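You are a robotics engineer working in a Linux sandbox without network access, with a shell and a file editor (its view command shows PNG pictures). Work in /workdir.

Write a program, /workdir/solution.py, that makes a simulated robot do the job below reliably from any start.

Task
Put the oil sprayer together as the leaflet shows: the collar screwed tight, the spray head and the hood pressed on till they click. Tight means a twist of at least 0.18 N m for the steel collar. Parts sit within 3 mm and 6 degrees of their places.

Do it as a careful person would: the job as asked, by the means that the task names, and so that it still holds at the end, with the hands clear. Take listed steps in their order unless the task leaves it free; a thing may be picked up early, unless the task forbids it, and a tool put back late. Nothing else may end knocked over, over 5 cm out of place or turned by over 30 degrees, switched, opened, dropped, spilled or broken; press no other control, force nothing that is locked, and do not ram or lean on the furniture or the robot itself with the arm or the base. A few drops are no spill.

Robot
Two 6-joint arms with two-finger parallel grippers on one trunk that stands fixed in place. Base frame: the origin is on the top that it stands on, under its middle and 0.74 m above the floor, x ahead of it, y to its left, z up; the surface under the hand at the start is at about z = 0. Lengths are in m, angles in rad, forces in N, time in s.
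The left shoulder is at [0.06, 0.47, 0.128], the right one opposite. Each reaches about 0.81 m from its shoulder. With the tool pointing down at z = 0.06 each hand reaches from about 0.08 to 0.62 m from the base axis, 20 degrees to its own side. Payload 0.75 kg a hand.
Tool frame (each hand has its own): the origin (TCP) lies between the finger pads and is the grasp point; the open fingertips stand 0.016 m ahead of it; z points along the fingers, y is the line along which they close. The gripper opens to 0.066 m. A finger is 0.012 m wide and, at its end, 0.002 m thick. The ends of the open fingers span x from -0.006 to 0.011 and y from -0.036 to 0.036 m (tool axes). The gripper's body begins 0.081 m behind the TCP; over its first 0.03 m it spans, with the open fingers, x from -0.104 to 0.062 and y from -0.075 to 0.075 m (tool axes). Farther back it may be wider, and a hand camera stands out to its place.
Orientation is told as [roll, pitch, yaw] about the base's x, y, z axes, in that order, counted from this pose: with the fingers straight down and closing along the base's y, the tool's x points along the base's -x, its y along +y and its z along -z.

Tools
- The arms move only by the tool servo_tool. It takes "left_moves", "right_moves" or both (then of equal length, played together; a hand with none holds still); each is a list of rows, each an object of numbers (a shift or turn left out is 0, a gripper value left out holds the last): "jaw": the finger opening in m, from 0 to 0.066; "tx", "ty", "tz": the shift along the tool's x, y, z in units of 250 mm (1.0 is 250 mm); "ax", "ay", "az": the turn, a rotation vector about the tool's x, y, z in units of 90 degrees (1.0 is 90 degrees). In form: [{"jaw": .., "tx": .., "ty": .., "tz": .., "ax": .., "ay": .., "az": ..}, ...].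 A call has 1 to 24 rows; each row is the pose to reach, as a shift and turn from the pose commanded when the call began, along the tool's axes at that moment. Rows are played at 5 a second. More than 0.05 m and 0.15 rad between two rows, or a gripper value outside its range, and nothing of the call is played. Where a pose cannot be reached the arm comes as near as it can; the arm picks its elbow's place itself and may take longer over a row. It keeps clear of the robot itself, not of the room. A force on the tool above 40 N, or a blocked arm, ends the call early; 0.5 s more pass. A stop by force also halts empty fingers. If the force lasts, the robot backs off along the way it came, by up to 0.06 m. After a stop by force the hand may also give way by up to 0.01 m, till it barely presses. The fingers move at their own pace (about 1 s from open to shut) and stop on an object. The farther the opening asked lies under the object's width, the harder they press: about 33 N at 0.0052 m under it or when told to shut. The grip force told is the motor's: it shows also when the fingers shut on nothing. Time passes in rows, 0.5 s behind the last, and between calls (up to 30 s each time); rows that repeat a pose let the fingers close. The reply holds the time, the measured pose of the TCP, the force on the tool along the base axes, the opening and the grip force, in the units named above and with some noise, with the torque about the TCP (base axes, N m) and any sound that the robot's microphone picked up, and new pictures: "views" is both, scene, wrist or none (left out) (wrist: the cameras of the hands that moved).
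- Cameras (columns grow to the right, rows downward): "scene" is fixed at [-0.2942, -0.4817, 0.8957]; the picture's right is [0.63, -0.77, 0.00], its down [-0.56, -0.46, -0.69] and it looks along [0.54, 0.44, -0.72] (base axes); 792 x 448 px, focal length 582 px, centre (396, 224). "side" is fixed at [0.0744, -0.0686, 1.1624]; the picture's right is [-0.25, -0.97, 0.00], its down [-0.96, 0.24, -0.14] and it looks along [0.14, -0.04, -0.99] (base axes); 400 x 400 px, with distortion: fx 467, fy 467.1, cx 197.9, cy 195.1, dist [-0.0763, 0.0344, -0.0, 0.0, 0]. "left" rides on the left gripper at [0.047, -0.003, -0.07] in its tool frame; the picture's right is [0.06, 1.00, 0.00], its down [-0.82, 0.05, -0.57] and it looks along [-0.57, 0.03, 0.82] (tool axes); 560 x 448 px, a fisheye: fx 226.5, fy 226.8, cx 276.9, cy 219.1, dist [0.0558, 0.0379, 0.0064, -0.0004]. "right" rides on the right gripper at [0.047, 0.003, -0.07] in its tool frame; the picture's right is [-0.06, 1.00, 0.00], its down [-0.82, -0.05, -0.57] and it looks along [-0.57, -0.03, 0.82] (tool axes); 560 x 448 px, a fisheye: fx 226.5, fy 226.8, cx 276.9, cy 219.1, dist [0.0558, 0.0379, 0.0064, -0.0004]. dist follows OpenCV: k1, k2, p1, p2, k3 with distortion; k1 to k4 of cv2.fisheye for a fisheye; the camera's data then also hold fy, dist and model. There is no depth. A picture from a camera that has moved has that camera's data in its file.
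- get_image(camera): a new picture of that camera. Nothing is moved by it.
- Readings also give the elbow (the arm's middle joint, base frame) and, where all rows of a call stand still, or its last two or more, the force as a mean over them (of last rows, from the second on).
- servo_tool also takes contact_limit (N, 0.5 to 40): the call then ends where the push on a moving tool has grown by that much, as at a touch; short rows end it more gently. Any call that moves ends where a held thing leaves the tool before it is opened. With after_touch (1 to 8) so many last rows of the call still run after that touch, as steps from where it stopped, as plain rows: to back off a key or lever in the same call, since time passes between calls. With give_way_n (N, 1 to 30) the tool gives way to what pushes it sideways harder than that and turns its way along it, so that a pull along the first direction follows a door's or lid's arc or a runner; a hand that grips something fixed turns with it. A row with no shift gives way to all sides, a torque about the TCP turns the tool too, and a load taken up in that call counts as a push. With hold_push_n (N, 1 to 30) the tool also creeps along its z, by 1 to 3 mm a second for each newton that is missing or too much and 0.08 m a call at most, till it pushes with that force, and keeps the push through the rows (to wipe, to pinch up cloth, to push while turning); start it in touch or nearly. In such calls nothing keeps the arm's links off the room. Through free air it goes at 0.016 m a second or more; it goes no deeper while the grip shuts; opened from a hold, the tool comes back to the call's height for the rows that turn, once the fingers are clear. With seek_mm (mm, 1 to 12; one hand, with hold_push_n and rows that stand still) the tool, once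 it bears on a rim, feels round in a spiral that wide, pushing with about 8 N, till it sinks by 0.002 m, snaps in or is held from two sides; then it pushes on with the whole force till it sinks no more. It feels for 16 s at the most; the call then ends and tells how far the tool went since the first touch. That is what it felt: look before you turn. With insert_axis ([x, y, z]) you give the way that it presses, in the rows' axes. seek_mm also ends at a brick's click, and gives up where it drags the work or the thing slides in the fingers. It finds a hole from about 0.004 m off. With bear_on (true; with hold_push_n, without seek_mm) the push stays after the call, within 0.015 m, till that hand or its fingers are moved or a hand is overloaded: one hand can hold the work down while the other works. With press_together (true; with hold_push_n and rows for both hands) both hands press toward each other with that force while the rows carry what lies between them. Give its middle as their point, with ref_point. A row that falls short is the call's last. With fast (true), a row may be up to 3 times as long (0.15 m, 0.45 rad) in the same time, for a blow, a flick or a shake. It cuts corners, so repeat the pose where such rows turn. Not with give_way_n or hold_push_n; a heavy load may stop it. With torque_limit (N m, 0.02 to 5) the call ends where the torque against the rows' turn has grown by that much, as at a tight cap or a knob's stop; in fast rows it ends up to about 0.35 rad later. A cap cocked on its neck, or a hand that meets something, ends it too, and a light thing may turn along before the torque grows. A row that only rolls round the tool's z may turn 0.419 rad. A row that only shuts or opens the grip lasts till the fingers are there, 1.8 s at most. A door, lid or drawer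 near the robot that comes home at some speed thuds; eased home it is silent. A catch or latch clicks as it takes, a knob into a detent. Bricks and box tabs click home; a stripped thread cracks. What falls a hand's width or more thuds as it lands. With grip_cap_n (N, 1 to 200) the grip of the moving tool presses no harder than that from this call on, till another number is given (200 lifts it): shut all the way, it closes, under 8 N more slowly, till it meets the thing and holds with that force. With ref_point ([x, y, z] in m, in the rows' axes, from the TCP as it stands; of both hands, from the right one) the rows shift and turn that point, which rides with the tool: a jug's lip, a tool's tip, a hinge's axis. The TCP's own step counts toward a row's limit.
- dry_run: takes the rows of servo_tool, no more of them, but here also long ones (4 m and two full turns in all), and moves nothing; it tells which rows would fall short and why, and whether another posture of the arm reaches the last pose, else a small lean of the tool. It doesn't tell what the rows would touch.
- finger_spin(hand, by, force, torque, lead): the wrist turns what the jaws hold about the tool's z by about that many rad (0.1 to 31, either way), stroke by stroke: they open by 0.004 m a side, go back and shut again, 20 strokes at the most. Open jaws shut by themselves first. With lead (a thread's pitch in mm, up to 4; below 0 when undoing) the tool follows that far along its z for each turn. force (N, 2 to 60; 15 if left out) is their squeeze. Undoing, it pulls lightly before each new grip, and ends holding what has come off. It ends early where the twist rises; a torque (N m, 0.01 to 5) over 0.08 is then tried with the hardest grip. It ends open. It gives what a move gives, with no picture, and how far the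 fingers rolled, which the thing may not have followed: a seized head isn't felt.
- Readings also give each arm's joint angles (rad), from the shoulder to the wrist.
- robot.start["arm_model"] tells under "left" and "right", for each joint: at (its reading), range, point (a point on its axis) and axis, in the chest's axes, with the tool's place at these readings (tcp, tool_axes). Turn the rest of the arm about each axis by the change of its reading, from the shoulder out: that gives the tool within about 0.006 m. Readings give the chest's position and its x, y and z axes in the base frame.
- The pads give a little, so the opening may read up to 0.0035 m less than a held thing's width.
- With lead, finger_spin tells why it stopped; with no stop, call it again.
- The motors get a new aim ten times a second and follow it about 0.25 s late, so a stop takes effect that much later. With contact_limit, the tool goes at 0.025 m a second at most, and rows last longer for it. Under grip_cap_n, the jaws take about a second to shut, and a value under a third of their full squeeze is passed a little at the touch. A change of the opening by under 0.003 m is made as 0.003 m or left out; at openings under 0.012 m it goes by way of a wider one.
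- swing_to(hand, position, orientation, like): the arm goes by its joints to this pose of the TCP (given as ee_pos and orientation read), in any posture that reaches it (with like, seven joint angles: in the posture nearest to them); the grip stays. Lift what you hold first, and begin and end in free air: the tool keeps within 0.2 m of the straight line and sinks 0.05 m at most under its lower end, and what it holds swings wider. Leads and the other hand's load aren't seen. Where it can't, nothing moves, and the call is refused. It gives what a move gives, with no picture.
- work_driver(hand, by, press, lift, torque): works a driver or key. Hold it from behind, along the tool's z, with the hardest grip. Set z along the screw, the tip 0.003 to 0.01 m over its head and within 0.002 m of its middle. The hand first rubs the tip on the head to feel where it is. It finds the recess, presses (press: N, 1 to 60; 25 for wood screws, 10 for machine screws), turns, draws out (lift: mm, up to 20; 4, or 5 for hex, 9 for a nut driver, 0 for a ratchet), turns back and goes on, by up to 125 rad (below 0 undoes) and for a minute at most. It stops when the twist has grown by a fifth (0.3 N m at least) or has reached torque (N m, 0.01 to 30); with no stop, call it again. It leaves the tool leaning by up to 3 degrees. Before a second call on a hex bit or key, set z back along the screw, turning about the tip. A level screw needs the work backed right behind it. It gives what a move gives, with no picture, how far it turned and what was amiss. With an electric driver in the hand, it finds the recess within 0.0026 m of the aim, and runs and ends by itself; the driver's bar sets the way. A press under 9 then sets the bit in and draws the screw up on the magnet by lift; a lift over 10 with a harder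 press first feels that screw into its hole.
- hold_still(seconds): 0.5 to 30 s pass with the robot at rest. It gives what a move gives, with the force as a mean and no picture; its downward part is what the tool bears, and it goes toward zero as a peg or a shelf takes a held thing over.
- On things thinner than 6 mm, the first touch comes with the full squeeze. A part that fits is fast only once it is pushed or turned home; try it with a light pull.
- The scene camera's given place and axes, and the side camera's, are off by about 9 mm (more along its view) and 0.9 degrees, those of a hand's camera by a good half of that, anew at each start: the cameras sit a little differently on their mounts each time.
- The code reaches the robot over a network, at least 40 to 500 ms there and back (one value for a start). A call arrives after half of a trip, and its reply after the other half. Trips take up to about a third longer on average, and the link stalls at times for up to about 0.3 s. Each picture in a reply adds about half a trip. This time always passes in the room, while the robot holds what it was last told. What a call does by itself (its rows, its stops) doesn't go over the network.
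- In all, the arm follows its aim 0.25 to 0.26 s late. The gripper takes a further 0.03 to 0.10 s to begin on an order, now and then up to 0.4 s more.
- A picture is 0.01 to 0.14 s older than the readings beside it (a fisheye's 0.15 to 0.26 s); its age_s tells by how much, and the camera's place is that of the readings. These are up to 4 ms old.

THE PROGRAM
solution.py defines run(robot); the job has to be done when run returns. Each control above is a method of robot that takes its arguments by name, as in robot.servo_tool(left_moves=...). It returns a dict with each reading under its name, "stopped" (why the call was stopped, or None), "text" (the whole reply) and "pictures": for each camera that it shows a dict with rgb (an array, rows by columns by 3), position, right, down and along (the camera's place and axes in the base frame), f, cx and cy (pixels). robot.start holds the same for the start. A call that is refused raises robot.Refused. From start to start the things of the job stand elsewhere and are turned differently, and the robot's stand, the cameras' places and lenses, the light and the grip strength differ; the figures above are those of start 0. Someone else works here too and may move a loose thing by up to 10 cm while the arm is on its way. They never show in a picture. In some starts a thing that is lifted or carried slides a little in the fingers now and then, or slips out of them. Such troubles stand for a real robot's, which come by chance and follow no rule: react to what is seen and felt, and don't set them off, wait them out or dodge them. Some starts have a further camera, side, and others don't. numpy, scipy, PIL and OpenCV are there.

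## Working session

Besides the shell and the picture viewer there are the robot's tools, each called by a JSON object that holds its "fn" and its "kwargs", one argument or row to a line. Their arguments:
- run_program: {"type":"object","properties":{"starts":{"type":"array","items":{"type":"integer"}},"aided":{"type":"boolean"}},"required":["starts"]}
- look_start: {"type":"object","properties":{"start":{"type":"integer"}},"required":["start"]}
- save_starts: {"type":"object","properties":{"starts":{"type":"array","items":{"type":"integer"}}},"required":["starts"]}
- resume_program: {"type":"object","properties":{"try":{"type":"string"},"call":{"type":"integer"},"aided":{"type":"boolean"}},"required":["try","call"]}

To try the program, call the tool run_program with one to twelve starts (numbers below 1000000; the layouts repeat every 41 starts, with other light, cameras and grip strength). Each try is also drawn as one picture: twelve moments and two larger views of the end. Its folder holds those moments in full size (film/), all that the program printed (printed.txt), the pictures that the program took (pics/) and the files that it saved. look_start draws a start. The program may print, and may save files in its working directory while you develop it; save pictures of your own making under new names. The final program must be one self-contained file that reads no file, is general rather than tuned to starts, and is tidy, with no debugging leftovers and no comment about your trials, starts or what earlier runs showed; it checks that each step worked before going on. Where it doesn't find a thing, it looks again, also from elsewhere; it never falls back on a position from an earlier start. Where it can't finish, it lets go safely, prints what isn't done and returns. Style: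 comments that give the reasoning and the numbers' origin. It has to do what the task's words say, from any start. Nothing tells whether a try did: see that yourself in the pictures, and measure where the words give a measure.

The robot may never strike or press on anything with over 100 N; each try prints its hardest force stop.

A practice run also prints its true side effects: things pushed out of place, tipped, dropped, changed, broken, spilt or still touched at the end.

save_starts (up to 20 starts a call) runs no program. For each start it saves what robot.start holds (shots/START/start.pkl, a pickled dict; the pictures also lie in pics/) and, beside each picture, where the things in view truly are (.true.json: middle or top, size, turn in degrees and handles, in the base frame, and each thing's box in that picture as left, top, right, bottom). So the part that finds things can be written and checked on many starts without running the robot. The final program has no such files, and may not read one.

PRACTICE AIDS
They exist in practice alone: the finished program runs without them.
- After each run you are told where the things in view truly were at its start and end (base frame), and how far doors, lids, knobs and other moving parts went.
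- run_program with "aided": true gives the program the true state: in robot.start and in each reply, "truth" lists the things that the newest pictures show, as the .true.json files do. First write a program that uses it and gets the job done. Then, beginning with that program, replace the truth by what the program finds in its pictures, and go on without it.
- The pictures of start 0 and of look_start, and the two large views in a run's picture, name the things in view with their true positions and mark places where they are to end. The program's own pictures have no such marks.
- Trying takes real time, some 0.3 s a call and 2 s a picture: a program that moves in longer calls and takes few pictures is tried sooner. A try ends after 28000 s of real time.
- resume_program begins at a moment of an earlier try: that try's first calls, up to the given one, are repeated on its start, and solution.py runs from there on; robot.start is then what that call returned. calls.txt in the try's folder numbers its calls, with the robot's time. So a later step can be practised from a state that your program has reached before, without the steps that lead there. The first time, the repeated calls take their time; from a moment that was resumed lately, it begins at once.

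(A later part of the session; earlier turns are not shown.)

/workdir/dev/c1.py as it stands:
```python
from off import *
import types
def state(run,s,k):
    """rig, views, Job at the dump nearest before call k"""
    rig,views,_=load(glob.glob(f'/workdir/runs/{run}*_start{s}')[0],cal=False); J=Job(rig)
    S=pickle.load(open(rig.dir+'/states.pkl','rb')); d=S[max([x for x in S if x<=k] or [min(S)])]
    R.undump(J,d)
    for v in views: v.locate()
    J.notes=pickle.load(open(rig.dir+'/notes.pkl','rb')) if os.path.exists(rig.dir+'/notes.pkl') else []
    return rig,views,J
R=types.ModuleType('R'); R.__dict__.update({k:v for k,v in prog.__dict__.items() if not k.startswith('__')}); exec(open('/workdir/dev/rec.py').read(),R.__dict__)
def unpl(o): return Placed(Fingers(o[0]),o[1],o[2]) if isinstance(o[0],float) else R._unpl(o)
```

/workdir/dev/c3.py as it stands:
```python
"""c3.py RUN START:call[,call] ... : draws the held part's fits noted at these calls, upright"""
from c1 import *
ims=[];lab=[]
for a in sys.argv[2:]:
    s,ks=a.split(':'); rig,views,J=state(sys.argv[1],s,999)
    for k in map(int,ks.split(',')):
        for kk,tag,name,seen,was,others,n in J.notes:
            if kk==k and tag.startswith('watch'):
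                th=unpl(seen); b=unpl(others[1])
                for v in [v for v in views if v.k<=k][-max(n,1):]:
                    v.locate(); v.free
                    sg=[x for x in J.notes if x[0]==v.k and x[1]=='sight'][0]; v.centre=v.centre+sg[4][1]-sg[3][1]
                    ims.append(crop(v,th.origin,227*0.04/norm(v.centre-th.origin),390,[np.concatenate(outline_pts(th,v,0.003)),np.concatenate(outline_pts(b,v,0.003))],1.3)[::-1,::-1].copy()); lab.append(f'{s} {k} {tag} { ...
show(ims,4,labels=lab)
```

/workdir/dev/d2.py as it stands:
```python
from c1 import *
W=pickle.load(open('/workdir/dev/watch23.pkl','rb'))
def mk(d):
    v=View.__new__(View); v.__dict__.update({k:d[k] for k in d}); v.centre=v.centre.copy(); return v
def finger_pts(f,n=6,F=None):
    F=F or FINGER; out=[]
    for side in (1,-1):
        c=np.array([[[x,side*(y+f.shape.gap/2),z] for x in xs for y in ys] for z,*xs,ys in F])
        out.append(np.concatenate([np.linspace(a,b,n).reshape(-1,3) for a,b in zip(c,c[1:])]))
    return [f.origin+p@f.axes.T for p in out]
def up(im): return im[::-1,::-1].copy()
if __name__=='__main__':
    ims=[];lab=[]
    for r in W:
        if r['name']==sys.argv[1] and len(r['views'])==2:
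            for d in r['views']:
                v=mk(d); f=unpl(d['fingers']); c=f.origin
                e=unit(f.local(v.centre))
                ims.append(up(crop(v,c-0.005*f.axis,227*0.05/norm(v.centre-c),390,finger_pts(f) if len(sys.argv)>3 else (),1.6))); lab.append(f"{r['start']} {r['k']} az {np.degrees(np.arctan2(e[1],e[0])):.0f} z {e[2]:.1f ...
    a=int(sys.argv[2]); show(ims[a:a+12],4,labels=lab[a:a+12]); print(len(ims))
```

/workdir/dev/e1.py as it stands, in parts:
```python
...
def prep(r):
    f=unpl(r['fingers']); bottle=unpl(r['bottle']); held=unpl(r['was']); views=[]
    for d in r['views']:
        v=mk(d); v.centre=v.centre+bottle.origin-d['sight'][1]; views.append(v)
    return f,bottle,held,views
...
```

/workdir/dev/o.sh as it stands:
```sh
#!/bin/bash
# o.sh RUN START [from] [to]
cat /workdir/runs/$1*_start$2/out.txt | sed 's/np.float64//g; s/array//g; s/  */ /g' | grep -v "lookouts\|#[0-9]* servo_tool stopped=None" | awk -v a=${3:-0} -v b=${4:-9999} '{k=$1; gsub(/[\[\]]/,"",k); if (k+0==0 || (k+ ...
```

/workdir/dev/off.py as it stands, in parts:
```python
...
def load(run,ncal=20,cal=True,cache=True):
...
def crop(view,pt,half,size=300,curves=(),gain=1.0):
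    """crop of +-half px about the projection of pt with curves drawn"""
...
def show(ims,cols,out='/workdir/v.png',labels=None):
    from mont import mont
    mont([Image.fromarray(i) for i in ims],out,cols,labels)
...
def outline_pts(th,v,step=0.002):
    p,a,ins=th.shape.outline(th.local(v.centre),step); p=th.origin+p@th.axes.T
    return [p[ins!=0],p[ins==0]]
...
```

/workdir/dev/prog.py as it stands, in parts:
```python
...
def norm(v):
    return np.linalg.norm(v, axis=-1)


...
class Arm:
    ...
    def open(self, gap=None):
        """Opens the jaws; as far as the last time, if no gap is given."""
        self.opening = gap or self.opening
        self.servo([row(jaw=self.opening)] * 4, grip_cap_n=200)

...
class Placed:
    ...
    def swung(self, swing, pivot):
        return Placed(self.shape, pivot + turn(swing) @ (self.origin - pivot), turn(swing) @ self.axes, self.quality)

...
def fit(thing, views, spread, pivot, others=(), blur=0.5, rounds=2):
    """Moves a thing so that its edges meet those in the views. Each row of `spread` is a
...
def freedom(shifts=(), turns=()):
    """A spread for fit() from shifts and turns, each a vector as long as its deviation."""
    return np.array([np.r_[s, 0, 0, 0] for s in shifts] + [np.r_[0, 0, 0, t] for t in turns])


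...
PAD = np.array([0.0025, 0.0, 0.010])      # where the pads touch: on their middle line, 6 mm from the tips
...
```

```bash
cd /workdir && tail -22 src/10_arm.py; sed -n 1,75p src/20_view.py; cat dev/off.py; W=170 dev/o.sh 027 125 70 175
```

```text
    def __init__(self, robot):
        self.robot, self.reply = robot, robot.start
        self.clicked = False      # whether a click was heard since this was last cleared
        # The calibrated arms agree with each other, but the table may lie a few mm and
        # mrad off in their frame. This turn and shift put it at z = 0.
        self.level, self.lift = np.eye(3), np.zeros(3)
        self.arms = [Arm(self, "left"), Arm(self, "right")]

    def call(self, tool, **arguments):
        try:
            self.reply = getattr(self.robot, tool)(**arguments)
        except self.robot.Refused as refusal:
            raise Trouble(f"a call was refused: {refusal}") from None
        self.clicked |= any(sound in (self.reply.get("heard") or "") for sound in ("snap", "click"))
        for arm in self.arms:
            arm.read()
        return self.reply

    def other(self, arm):
        return self.arms[arm is self.arms[0]]


# ---------------------------------------------------------------- the hand cameras

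# A finger's cross sections, measured with the other hand's camera: z, from x, to x, and
# from and to y outward of the pad (tool axes, m).
FINGER = [(0.016, -0.001, 0.0086, (0.0, 0.0012)), (0.0, -0.007, 0.0117, (0.0015, 0.0083)),
          (-0.035, -0.0202, 0.0185, (0.0049, 0.0239)), (-0.042, -0.023, 0.028, (0.005, 0.026)),
          (-0.056, -0.022, 0.025, (0.005, 0.027)), (-0.075, -0.02, 0.02, (0.004, 0.027))]
FINGER_CORNERS = np.array([[(x, y, z) for x in xs for y in ys] for z, *xs, ys in FINGER])
LENS_CIRCLE = 265      # pixels; the picture is black from 282 on


class View:
    """A hand camera's picture, with the arm's readings at that moment."""

    def __init__(self, arm, picture):
        self.arm, self.rgb, self.gap, self.q = arm, picture["rgb"], arm.gap, arm.q
        self.focal = np.array([picture["f"], picture.get("fy", picture["f"])])
        self.middle = np.array([picture["cx"], picture["cy"]])
        self.dist = picture["dist"]
        self.torque = arm.weight_torque(self.q)
        place, axes = arm.as_read
        given = np.array([picture["right"], picture["down"], picture["along"]]).T
        self.given_mount = axes.T @ (picture["position"] - place), axes.T @ given
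        if arm.mount is not None:
            self.locate()

    def locate(self, errors=None):
        """Sets the true pose of tool and camera from the arm's calibration."""
        arm = self.arm
        e = arm.errors if errors is None else errors
        self.tcp, self.tool = arm.pose(self.q, arm.slip(self.torque, e))
        self.centre = self.tcp + self.tool @ (arm.mount[0] + e[6:9])
        self.axes = self.tool @ turn(e[9:12]) @ arm.mount[1]

    def bend(self, angle):
        """The fisheye's radius in focal lengths for a ray this far off its axis."""
        k, a2 = self.dist, angle * angle
        return angle * (1 + a2 * (k[0] + a2 * (k[1] + a2 * (k[2] + a2 * k[3]))))

    def project(self, points):
        local = (points - self.centre) @ self.axes
        out = np.hypot(local[..., 0], local[..., 1]) + 1e-12
        scale = self.bend(np.minimum(np.arctan2(out, local[..., 2]), 1.6)) / out
        return self.middle + self.focal * local[..., :2] * scale[..., None]

    @cached_property
    def slopes(self):
        """The slopes of the colours' logarithms, per pixel along rows and columns."""
        image = np.log(cv2.GaussianBlur(self.rgb.astype(np.float32), (0, 0), 0.6) + 30)
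        return cv2.Scharr(image, -1, 1, 0) / 32, cv2.Scharr(image, -1, 0, 1) / 32

    @cached_property
    def free(self):
        """Mask of the pixels that are inside the lens's circle and not hidden by a finger."""
        rows, columns = np.indices(self.rgb.shape[:2])
        mask = (np.hypot(columns - self.middle[0], rows - self.middle[1]) < LENS_CIRCLE).astype(np.uint8)
        for side in (1, -1):
            corners = (FINGER_CORNERS + [0, self.gap / 2, 0]) * [1, side, 1]
            for near, far in zip(corners, corners[1:]):
                pixels = self.project(self.tcp + np.linspace(near, far, 4).reshape(-1, 3) @ self.tool.T)
                cv2.fillConvexPoly(mask, cv2.convexHull(np.int32(pixels)), 0)
        return cv2.erode(mask, np.ones((7, 7), np.uint8), borderValue=0).astype(np.float32)

    def rays(self, pixels):
        """Unit rays in the camera's own axes."""
        flat = (pixels - self.middle) / self.focal
        angles = np.linspace(0, 1.6, 400)
        angle = np.interp(norm(flat), self.bend(angles), angles)[..., None]
        return np.concatenate([unit(flat) * np.sin(angle), np.cos(angle)], -1)


# The spread to expect of Arm.errors: joints 2 to 3 degrees, the camera's mount 4 mm and
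# half a degree (the maker's figures), and a give of a few mrad per N m.
ERROR_SPREAD = np.array([0.04] * 6 + [0.004] * 3 + [0.007] * 3 + [0.001, 0.002, 0.004])
import sys,pickle,json,glob,os,re
sys.path.insert(0,'/workdir/dev'); sys.path.insert(0,'/workdir')
from prog import *
import prog; prog.say=print; prog.note=prog.st=prog.dump=lambda *a,**k:None
from PIL import Image
np.set_printoptions(precision=4,suppress=True,linewidth=200)
class Fake:
    def __init__(s,start): s.start=start
def truth(start):
    d={}
    for f in glob.glob(f'/workdir/shots/{start if start<60 else start%41}/pics/*.true.json'):
        for t in json.load(open(f))['things']: d[t['name'].split()[-1]]=t
    return d
def load(run,ncal=20,cal=True,cache=True):
    if not run.startswith('/'): run=glob.glob(f'/workdir/runs/{run}*')[0]
    log=pickle.load(open(run+'/log.pkl','rb'))
    if isinstance(log[0],dict): log=[('x',{},r) for r in log]
    if 'arm_model' not in log[0][2]: log.insert(0,('start',{},pickle.load(open('/workdir/shots/'+run.split('start')[-1]+'/start.pkl','rb'))))
    rig=Rig(Fake(log[0][2])); views=[]
    for k,(n,kw,r) in enumerate(log[1:],1):
        if 'left_ee_pos' in r:
            rig.reply=r
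            for a in rig.arms: a.read()
        for a in rig.arms:
            if a.name in r.get('pictures',{}):
                v=View(a,r['pictures'][a.name]); v.k=k; v.both=[(b.q.copy(),b.gap) for b in rig.arms]; views.append(v)
    pts=None
    if cal:
        f=run+'/cal.pkl'
        if cache and os.path.exists(f):
            st,pts=pickle.load(open(f,'rb'))
            for a,s in zip(rig.arms,st): a.errors,a.mount=s
        else:
            pts=calibrate(rig.arms,views[:ncal]); pickle.dump(([(a.errors,a.mount) for a in rig.arms],pts),open(f,'wb'))
        for v in views: v.locate()
    rig.log=log; rig.start=int(run.split('start')[-1]); rig.dir=run
    return rig,views,pts
def circle(c,r,axis=UP,n=48):
    axis=unit(np.asarray(axis,float)); a=unit(cross(axis,np.array([0.3,0.9,0.1]))); b=cross(axis,a); t=np.linspace(0,2*np.pi,n+1)[:,None]
    return np.asarray(c)+r*(a*np.cos(t)+b*np.sin(t))
def crop(view,pt,half,size=300,curves=(),gain=1.0):
    """crop of +-half px about the projection of pt with curves drawn"""
    c=view.project(np.asarray(pt,float)); s=size/(2*half)
    M=np.array([[s,0,size/2-0.5-s*c[0]],[0,s,size/2-0.5-s*c[1]]])
    im=cv2.warpAffine(view.rgb,M,(size,size),flags=cv2.INTER_CUBIC)
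    if gain!=1: im=np.clip(im*float(gain),0,255).astype('u1')
    cols=[(255,0,0),(0,0,255),(0,200,0),(255,0,255),(0,200,200)]
    for k,cu in enumerate(curves):
        p=view.project(cu)*s+M[:,2]
        for x in p: cv2.circle(im,(int(x[0]*16),int(x[1]*16)),10,cols[k%5],-1,cv2.LINE_AA,4)
    return im
def show(ims,cols,out='/workdir/v.png',labels=None):
    from mont import mont
    mont([Image.fromarray(i) for i in ims],out,cols,labels)
def rect(view,o,ex,ey,xr,yr,s=4,step=10,gain=1.0,gamma=1.0,curves=()):
    """picture on the plane o+x*ex+y*ey (mm ranges), s px per mm"""
    x=np.arange(xr[0]*s,xr[1]*s)/s; y=np.arange(yr[0]*s,yr[1]*s)/s
    P=view.project(o+x[None,:,None]/1000*ex+y[:,None,None]/1000*ey).astype('f4')
    im=cv2.remap(view.rgb,P[...,0],P[...,1],cv2.INTER_CUBIC)
    im=np.clip(255*(im/255.*gain)**gamma,0,255).astype('u1')
    if step:
        for gx in range(int(np.ceil(xr[0]/step))*step,int(xr[1]),step):
            cv2.putText(im,str(gx),(int((gx-xr[0])*s)-8,im.shape[0]-4),0,0.33,(255,255,0))
            for gy in range(int(np.ceil(yr[0]/step))*step,int(yr[1]),step):
                cv2.circle(im,(int((gx-xr[0])*s),int((gy-yr[0])*s)),1,(255,0,0) if gx and gy else (0,255,255),-1)
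        for gy in range(int(np.ceil(yr[0]/step))*step,int(yr[1]),step): cv2.putText(im,str(gy),(0,int((gy-yr[0])*s)+3),0,0.33,(255,255,0))
    return im
def other_pose(rig,v):
    i=1-rig.arms.index(v.arm); return rig.arms[i].pose(v.both[i][0])
NAMES=dict(bottle=BOTTLE,tube=FILTER,pump=PUMP,collar=COLLAR,head=HEAD,hood=HOOD)
def true_pose(t,part):
    c=np.array(t['centre']); tilt=t['tilt']
    if part is PUMP and tilt>45: return [resting(part,LYING,np.r_[c[:2],0.012],np.radians(t['yaw'])+k*np.pi/2) for k in range(4)]
    axes=ry(np.pi if tilt>135 else 0)
    return [Placed(part,c-part.length/2*axes[:,2],axes)]
def best_views(views,p,n=8):
    sc=[sample(v.free,v.project(p)[None,None])[0,0]/norm(v.centre-p) for v in views]
    return [views[i] for i in np.argsort(sc)[::-1][:n] if sc[i]>0]
def outline_pts(th,v,step=0.002):
    p,a,ins=th.shape.outline(th.local(v.centre),step); p=th.origin+p@th.axes.T
    return [p[ins!=0],p[ins==0]]
def draw(th,v,size=200,half=None):
    L=getattr(th.shape,'length',0.15); c=th.at(L/2) if hasattr(th.shape,'length') else th.origin
    d=norm(c-v.centre); half=half or 227*(0.55*np.hypot(L,2*getattr(th.shape,'radius',0.03))+0.006)/d
    return crop(v,c,half,size,outline_pts(th,v,half*d/227/14))
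SURV=[0,1,6,9,10,14,15,26,27,28,34,38]
def surv(s): return load(f'/workdir/runs/010_start{s}')
[73] down filter tube q 0.49 [-0.2 0.7 -0.7] tilt 0.0
[75] down filter tube q 0.50 [-0. 0. -0.] tilt 0.0
[77] gripped right p [ 325.5 -150.8 110.1] gap 30.0
[80] over bottle q 0.12 [ 0.5 0.3 -0. ] tilt 0.0
[82] sight bottle q 0.24 [-1.8 -0.5 2.7] tilt 0.0
[85] sight bottle q 0.23 [-0.8 1.1 0.8] tilt 0.0
[85] watch2 filter tube q 0.14 [ -5.9 -10.4 1.7] tilt 7.0
[88] sight bottle q 0.23 [-0.8 1. 0.4] tilt 0.0
[88] watch1 filter tube q 0.09 [ 0.5 -0.4 0.4] tilt 0.3
[88] off 1.0
[92] poised [ -0. 0.1 115.2]
[93] lower 0.104 [ 0.6 1.2 111.5] [3.7 6.8 9.3]
[95] sight bottle q 0.22 [-0.7 0.9 0.4] tilt 0.0
[96] sight bottle q 0.22 [-0.7 0.9 0.4] tilt 0.0
[99] sight bottle q 0.19 [-2.1 -0.6 2.7] tilt 0.0
[99] watch2 filter tube q 0.13 [ 0.5 -0.1 -1.5] tilt 0.4
[104] settle failed [-0.0348 -2.4951 0.0276 3.9471 -3.3827 1.62 ]
[106] sight bottle q 0.20 [-1.8 -0.5 2.7] tilt 0.0
[106] watch1 filter tube q 0.20 [-0.3 -0.2 0.4] tilt 0.1
[106] off 0.3
[106] poised [ -0. 0.3 116.3]
[107] lower 0.104 [ 1.7 -0.2 110.4] [ 0.7 -0.4 3.3]
[109] sight bottle q 0.23 [-1.5 -0.4 2.8] tilt 0.0
[110] sight bottle q 0.22 [-1.8 -0.5 2.6] tilt 0.0
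[113] sight bottle q 0.26 [-0.7 1. 0.7] tilt 0.0
[113] watch2 filter tube q 0.16 [-1.9 3.1 -0.7] tilt 1.0
[117] sight bottle q 0.26 [-0.6 0.8 0.8] tilt 0.0
[117] watch1 filter tube q 0.10 [ 0.6 -0.5 -1.4] tilt 0.1
[117] off 0.6
[117] poised [ 0.4 -0.4 115.8]
[118] lower 0.104 [ 1.4 0.1 108.1] [-3.3 -7.9 -5.2]
[119] #119 servo_tool stopped=stopped in row 9 (right hand): the force on the tool passed its limit at 40 N (the readings are from after the stop); the commanded pose is 
[119] TROUBLE the right arm was stopped in row 9 (right hand): the force on the tool passed its limit at 40 N (the readings are from after the stop)
[166] search hood merit 0.519 ('standing', ([ 0.4344, -0.1973, 0.033 ]), 0.47, dict_values([]))
[166] search spray head merit 0.678 ('standing', ([ 0.194 , -0.1079, 0.0103]), 0.52, dict_values([]))
[166] search filter tube merit 0.129 ('lying', ([ 0.2598, -0.1835, 0.0268]), 0.19, dict_values([]))
[166] search bottle merit 0.068 ('standing', ([ 0.2513, -0.0416, 0.0694]), 0.12, dict_values([0.0, 0.02]))
[166] search pump merit 0.152 ('lying', ([0.4151, 0.2076, 0.0241]), 0.27, dict_values([]))
[166] search collar merit 0.152 ('standing', ([ 0.4598, -0.0327, 0.0279]), 0.23, dict_values([]))
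[166] on bottle filter tube 0.02 False
[166] bottle [((10.9), None), ((14.3), ([0.2513, 0.0022])), ((14.6), ([0.2913, 0.0022])), ((15.8), ([0.3304, 0.0006])), ((14.3), ([ 0.2513, -0.0378]))]
[166] mount pump cost 3.6 left 0.099 [-0.6428 0. -0.766 ]
[170] down pump q 0.44 [-3.4 0.4 -0.6] tilt 1.0
[172] down pump q 0.41 [-0. 0.1 -0.6] tilt 0.3
[174] gripped left p [414.7 255.7 36.5] gap 14.4
```

```bash
cd /workdir/dev && python3 c3.py 027 125:85,88,99,106,113,117; ls /tmp/*.png | head; grep -n "def show" -A8 off.py
```

```text
52:def show(ims,cols,out='/workdir/v.png',labels=None):
53-    from mont import mont
54-    mont([Image.fromarray(i) for i in ims],out,cols,labels)
55-def rect(view,o,ex,ey,xr,yr,s=4,step=10,gain=1.0,gamma=1.0,curves=()):
56-    """picture on the plane o+x*ex+y*ey (mm ranges), s px per mm"""
57-    x=np.arange(xr[0]*s,xr[1]*s)/s; y=np.arange(yr[0]*s,yr[1]*s)/s
58-    P=view.project(o+x[None,:,None]/1000*ex+y[:,None,None]/1000*ey).astype('f4')
59-    im=cv2.remap(view.rgb,P[...,0],P[...,1],cv2.INTER_CUBIC)
60-    im=np.clip(255*(im/255.*gain)**gamma,0,255).astype('u1')ls: cannot access '/tmp/*.png': No such file or directory
```

View /workdir/v.png

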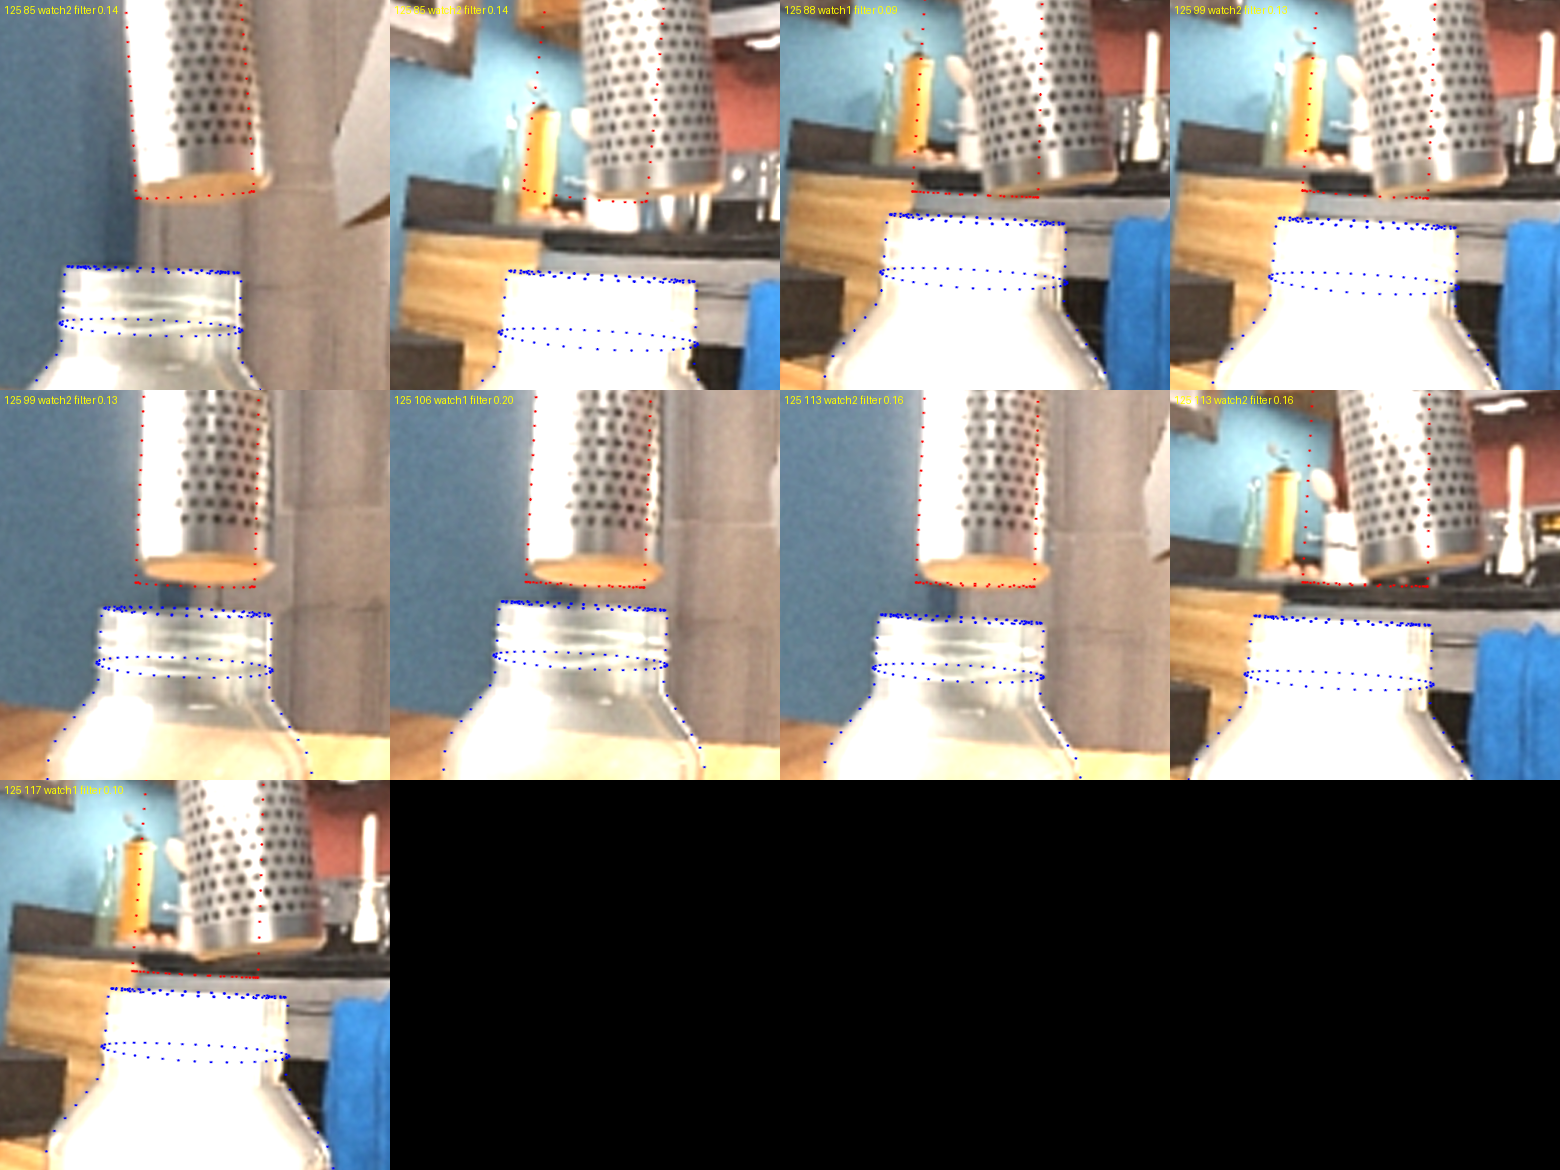

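```bash
cd /workdir/dev && cat e10.py e1.py e12.py e13.py; ls *.pkl sv
```

```text
"""collects the watches of a run into a small file"""
from c1 import *
import gc
run=sys.argv[1]; out=[]
for d in sorted(glob.glob(f'/workdir/runs/{run}_start*')):
    s=int(d.split('start')[-1])
    if not os.path.exists(d+'/log.pkl'): continue
    rig,views,J=state(run,s,9999)
    for kk,tag,name,seen,was,others,n in J.notes:
        if not tag.startswith('watch'): continue
        vs=[]
        for v in [v for v in views if v.k<=kk][-n:]:
            v.locate(); sg=[x for x in J.notes if x[0]==v.k and x[1]=='sight'][0]
            vs.append(dict(k=v.k,rgb=v.rgb,focal=v.focal,middle=v.middle,dist=v.dist,gap=v.gap,tcp=v.tcp,tool=v.tool,centre=v.centre,axes=v.axes,sight=sg[3]))
        out.append(dict(start=s,k=kk,name=name,seen=seen,was=was,fingers=others[0],bottle=sg[4],views=vs))
    del rig,views,J; gc.collect()
pickle.dump(out,open(f'watch{int(run)}.pkl','wb')); print(len(out))
from d2 import *
# multi-start over swings, on recorded two-view watches
def prep(r):
    f=unpl(r['fingers']); bottle=unpl(r['bottle']); held=unpl(r['was']); views=[]
    for d in r['views']:
        v=mk(d); v.centre=v.centre+bottle.origin-d['sight'][1]; views.append(v)
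    return f,bottle,held,views
if __name__=='__main__':
  for r in W:
    if len(r['views'])!=2: continue
    f,bottle,held,views=prep(r); place,axes=f.origin,f.axes; pad=place+axes@PAD; doubt=0.003
    shifts=doubt*np.eye(3)
    if held.shape.length<0.05:
        miss=place-fit(f,views,freedom(shifts),pad,[held]).origin; bottle=bottle.moved(miss)
        for v in views: v.centre=v.centre+miss
        shifts=doubt*(axes*[0.5,0.12,0.7]).T
    out=[]
    for sw in (0,0.12,-0.12,0.25,-0.25):
        s=fit(held.swung(sw*axes[:,1],pad),views,freedom(shifts,[3*doubt*axes[:,0],12*doubt*axes[:,1]]),pad,[f,bottle])
        out.append('%.2f/%+3.0f'%(s.quality,np.degrees(cross(held.axis,s.axis)@axes[:,1])))
    extra=''
    if held.shape is COLLAR:
        class Low(Stack):
            def outline(s,eye,step):
                p,a,i=BOTTLE.outline(eye,step); k=~s.meets(eye,p)&(p[:,2]>0.06); return p[k],a[k],i[k]
        g=fit(Placed(Low(bottle.shape.seats),bottle.origin,bottle.axes),views,freedom(0.0012*np.eye(3)[:2]),bottle.at(0.112))
        h=fit(Placed(BOTTLE,bottle.origin,bottle.axes),views,freedom(0.0012*np.eye(3)[:2]),bottle.at(0.112),[bottle])
        extra='glass %.2f %s  %.2f %s'%(g.quality,np.round((g.origin-bottle.origin)[:2]*1000,1),h.quality,np.round((h.origin-bottle.origin)[:2]*1000,1))
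    print(r['start'],r['k'],r['name'][:6].ljust(6),'sight',[round(float(d['sight'][3]),2) for d in r['views']],*out,extra)
from e1 import *
W=pickle.load(open('watch26.pkl','rb')); ims=[]
r=[r for r in W if r['start']==121 and r['k']==114][0]
f,b,held,views=prep(r); seen=unpl(r['seen'])
for v in views:
    ac=cross(unit((b.origin-v.centre)*[1,1,0]),UP)
    ims.append(rect(v,seen.origin,ac,-seen.axis,(-25,25),(-100,10),s=7,step=0))
    for x in (-12,12): cv2.line(ims[-1],((25+x)*7,0),((25+x)*7,770),(255,0,0),1)
    pts,acr,found=evidence(seen,v,14,[f,b]); h=seen.local(pts)[:,2]; lat=(pts-seen.origin)@ac
    img=np.zeros((770,350),'f4'); wall=(h>0.001)&(h<0.091)
    for p,a,fo,hh,l in zip(pts[wall],acr[wall],found[wall],h[wall],lat[wall]):
        x=(l+np.arange(-28,29)/2/(a@ac))*1000; y=int((100-hh*1000)*7)
        for xx,val in zip(x,fo): cv2.rectangle(img,(int((xx+25)*7)-1,y-6),(int((xx+25)*7)+1,y+6),float(val),-1)
    im=cv2.cvtColor(np.clip(img*255+60,0,255).astype('u1'),cv2.COLOR_GRAY2RGB)
    for x in (-12,12): cv2.line(im,((25+x)*7,0),((25+x)*7,770),(255,0,0),1)
    ims.append(im); print(len(pts),wall.sum())
show(ims,4)
from e1 import *
for fn in ('watch23.pkl','watch26.pkl'):
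  for r in pickle.load(open(fn,'rb')):
    if len(r['views'])!=2 or r['name'] not in('filter tube','pump'): continue
    f,b,held,views=prep(r); axes=f.axes; pad=f.origin+axes@PAD; res=[]
    for tx in (0.009,0.036):
        fits=[fit(held.swung(sw*axes[:,1],pad),views,freedom(0.003*np.eye(3),[tx*axes[:,0],0.036*axes[:,1]]),pad,[f,b]) for sw in (0,0.12,-0.12,0.25,-0.25)]
        res.append(max(fits,key=lambda s:s.quality+0.04*(s is fits[0])))
    print(r['start'],r['k'],r['name'][:4],'%.2f -> %.2f'%(res[0].quality,res[1].quality),'foot moves',np.round((res[1].origin-res[0].origin)*1000,1),'x tilt %.1f'%np.degrees(cross(held.axis,res[1].axis)@axes[:,0]))
calls.pkl
cands0.pkl
cands1.pkl
fits.pkl
m0.pkl
m16.pkl
m8.pkl
p0.pkl
p16.pkl
p8.pkl
watch23.pkl
watch26.pkl

sv:
100_175.pkl
102_124.pkl
102_162.pkl
102_373.pkl
102_86.pkl
103_143.pkl
103_327.pkl
105_247.pkl
107_169.pkl
107_285.pkl
107_437.pkl
108_150.pkl
109_278.pkl
111_101.pkl
112_306.pkl
114_217.pkl
114_257.pkl
114_297.pkl
114_341.pkl
114_389.pkl
114_429.pkl
114_469.pkl
114_513.pkl
114_561.pkl
116_162.pkl
116_237.pkl
116_382.pkl
```

```bash
cd /workdir/dev && python3 e10.py 027 && python3 e10.py 022; cat d2.py | head -20; cat > f1.py <<'E'
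from e1 import *
W=pickle.load(open('watch27.pkl','rb')); ims=[];lab=[]
r=[r for r in W if r['start']==125 and r['k']==85][0]
f,b,held,views=prep(r); axes=f.axes; pad=f.origin+axes@PAD
for sw in (0,0.12,-0.12,0.25,-0.25):
    s=fit(held.swung(sw*axes[:,1],pad),views,freedom(0.003*np.eye(3),[0.036*axes[:,0],0.036*axes[:,1]]),pad,[f,b])
    print(sw,s.quality,(s.origin-held.origin)*1000,[round(float(fit(s,[v],freedom(1e-5*np.eye(3)),pad,[f,b]).quality),2) for v in views])
    if sw in(0,0.12,-0.12):
      for v in views:
        ims.append(crop(v,held.middle,227*0.075/norm(v.centre-held.middle),520,[np.concatenate(outline_pts(s,v,0.003)),np.concatenate(outline_pts(held,v,0.003))],1.)[::-1,::-1].copy()); lab.append(f'{sw} {s.quality:.2f}')
show(ims[::2]+ims[1::2],3,labels=lab[::2]+lab[1::2])
E
python3 f1.py
```

```text
78
from c1 import *
W=pickle.load(open('/workdir/dev/watch23.pkl','rb'))
def mk(d):
    v=View.__new__(View); v.__dict__.update({k:d[k] for k in d}); v.centre=v.centre.copy(); return v
def finger_pts(f,n=6,F=None):
    F=F or FINGER; out=[]
    for side in (1,-1):
        c=np.array([[[x,side*(y+f.shape.gap/2),z] for x in xs for y in ys] for z,*xs,ys in F])
        out.append(np.concatenate([np.linspace(a,b,n).reshape(-1,3) for a,b in zip(c,c[1:])]))
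    return [f.origin+p@f.axes.T for p in out]
def up(im): return im[::-1,::-1].copy()
if __name__=='__main__':
    ims=[];lab=[]
    for r in W:
        if r['name']==sys.argv[1] and len(r['views'])==2:
            for d in r['views']:
                v=mk(d); f=unpl(d['fingers']); c=f.origin
                e=unit(f.local(v.centre))
                ims.append(up(crop(v,c-0.005*f.axis,227*0.05/norm(v.centre-c),390,finger_pts(f) if len(sys.argv)>3 else (),1.6))); lab.append(f"{r['start']} {r['k']} az {np.degrees(np.arctan2(e[1],e[0])):.0f} z {e[2]:.1f}")
    a=int(sys.argv[2]); show(ims[a:a+12],4,labels=lab[a:a+12]); print(len(ims))
0 0.08552576 [ 2.9499 -2.6418 -0.0049] [0.09, 0.08]
0.12 0.14494877 [ -5.9724 -10.4195   1.7218] [0.18, 0.1]
-0.12 0.1181345 [ 1.2253 10.6601 -0.3116] [0.06, 0.17]
0.25 0.11655132 [ -4.8267 -15.4362   2.1111] [0.18, 0.06]
-0.25 0.10975691 [11.2672 17.557   1.3329] [0.07, 0.14]Traceback (most recent call last):
  File "/workdir/dev/e10.py", line 13, in <module>
    v.locate(); sg=[x for x in J.notes if x[0]==v.k and x[1]=='sight'][0]
                   ~~~~~~~~~~~~~~~~~~~~~~~~~~~~~~~~~~~~~~~~~~~~~~~~~~~^^^
IndexError: list index out of range
```

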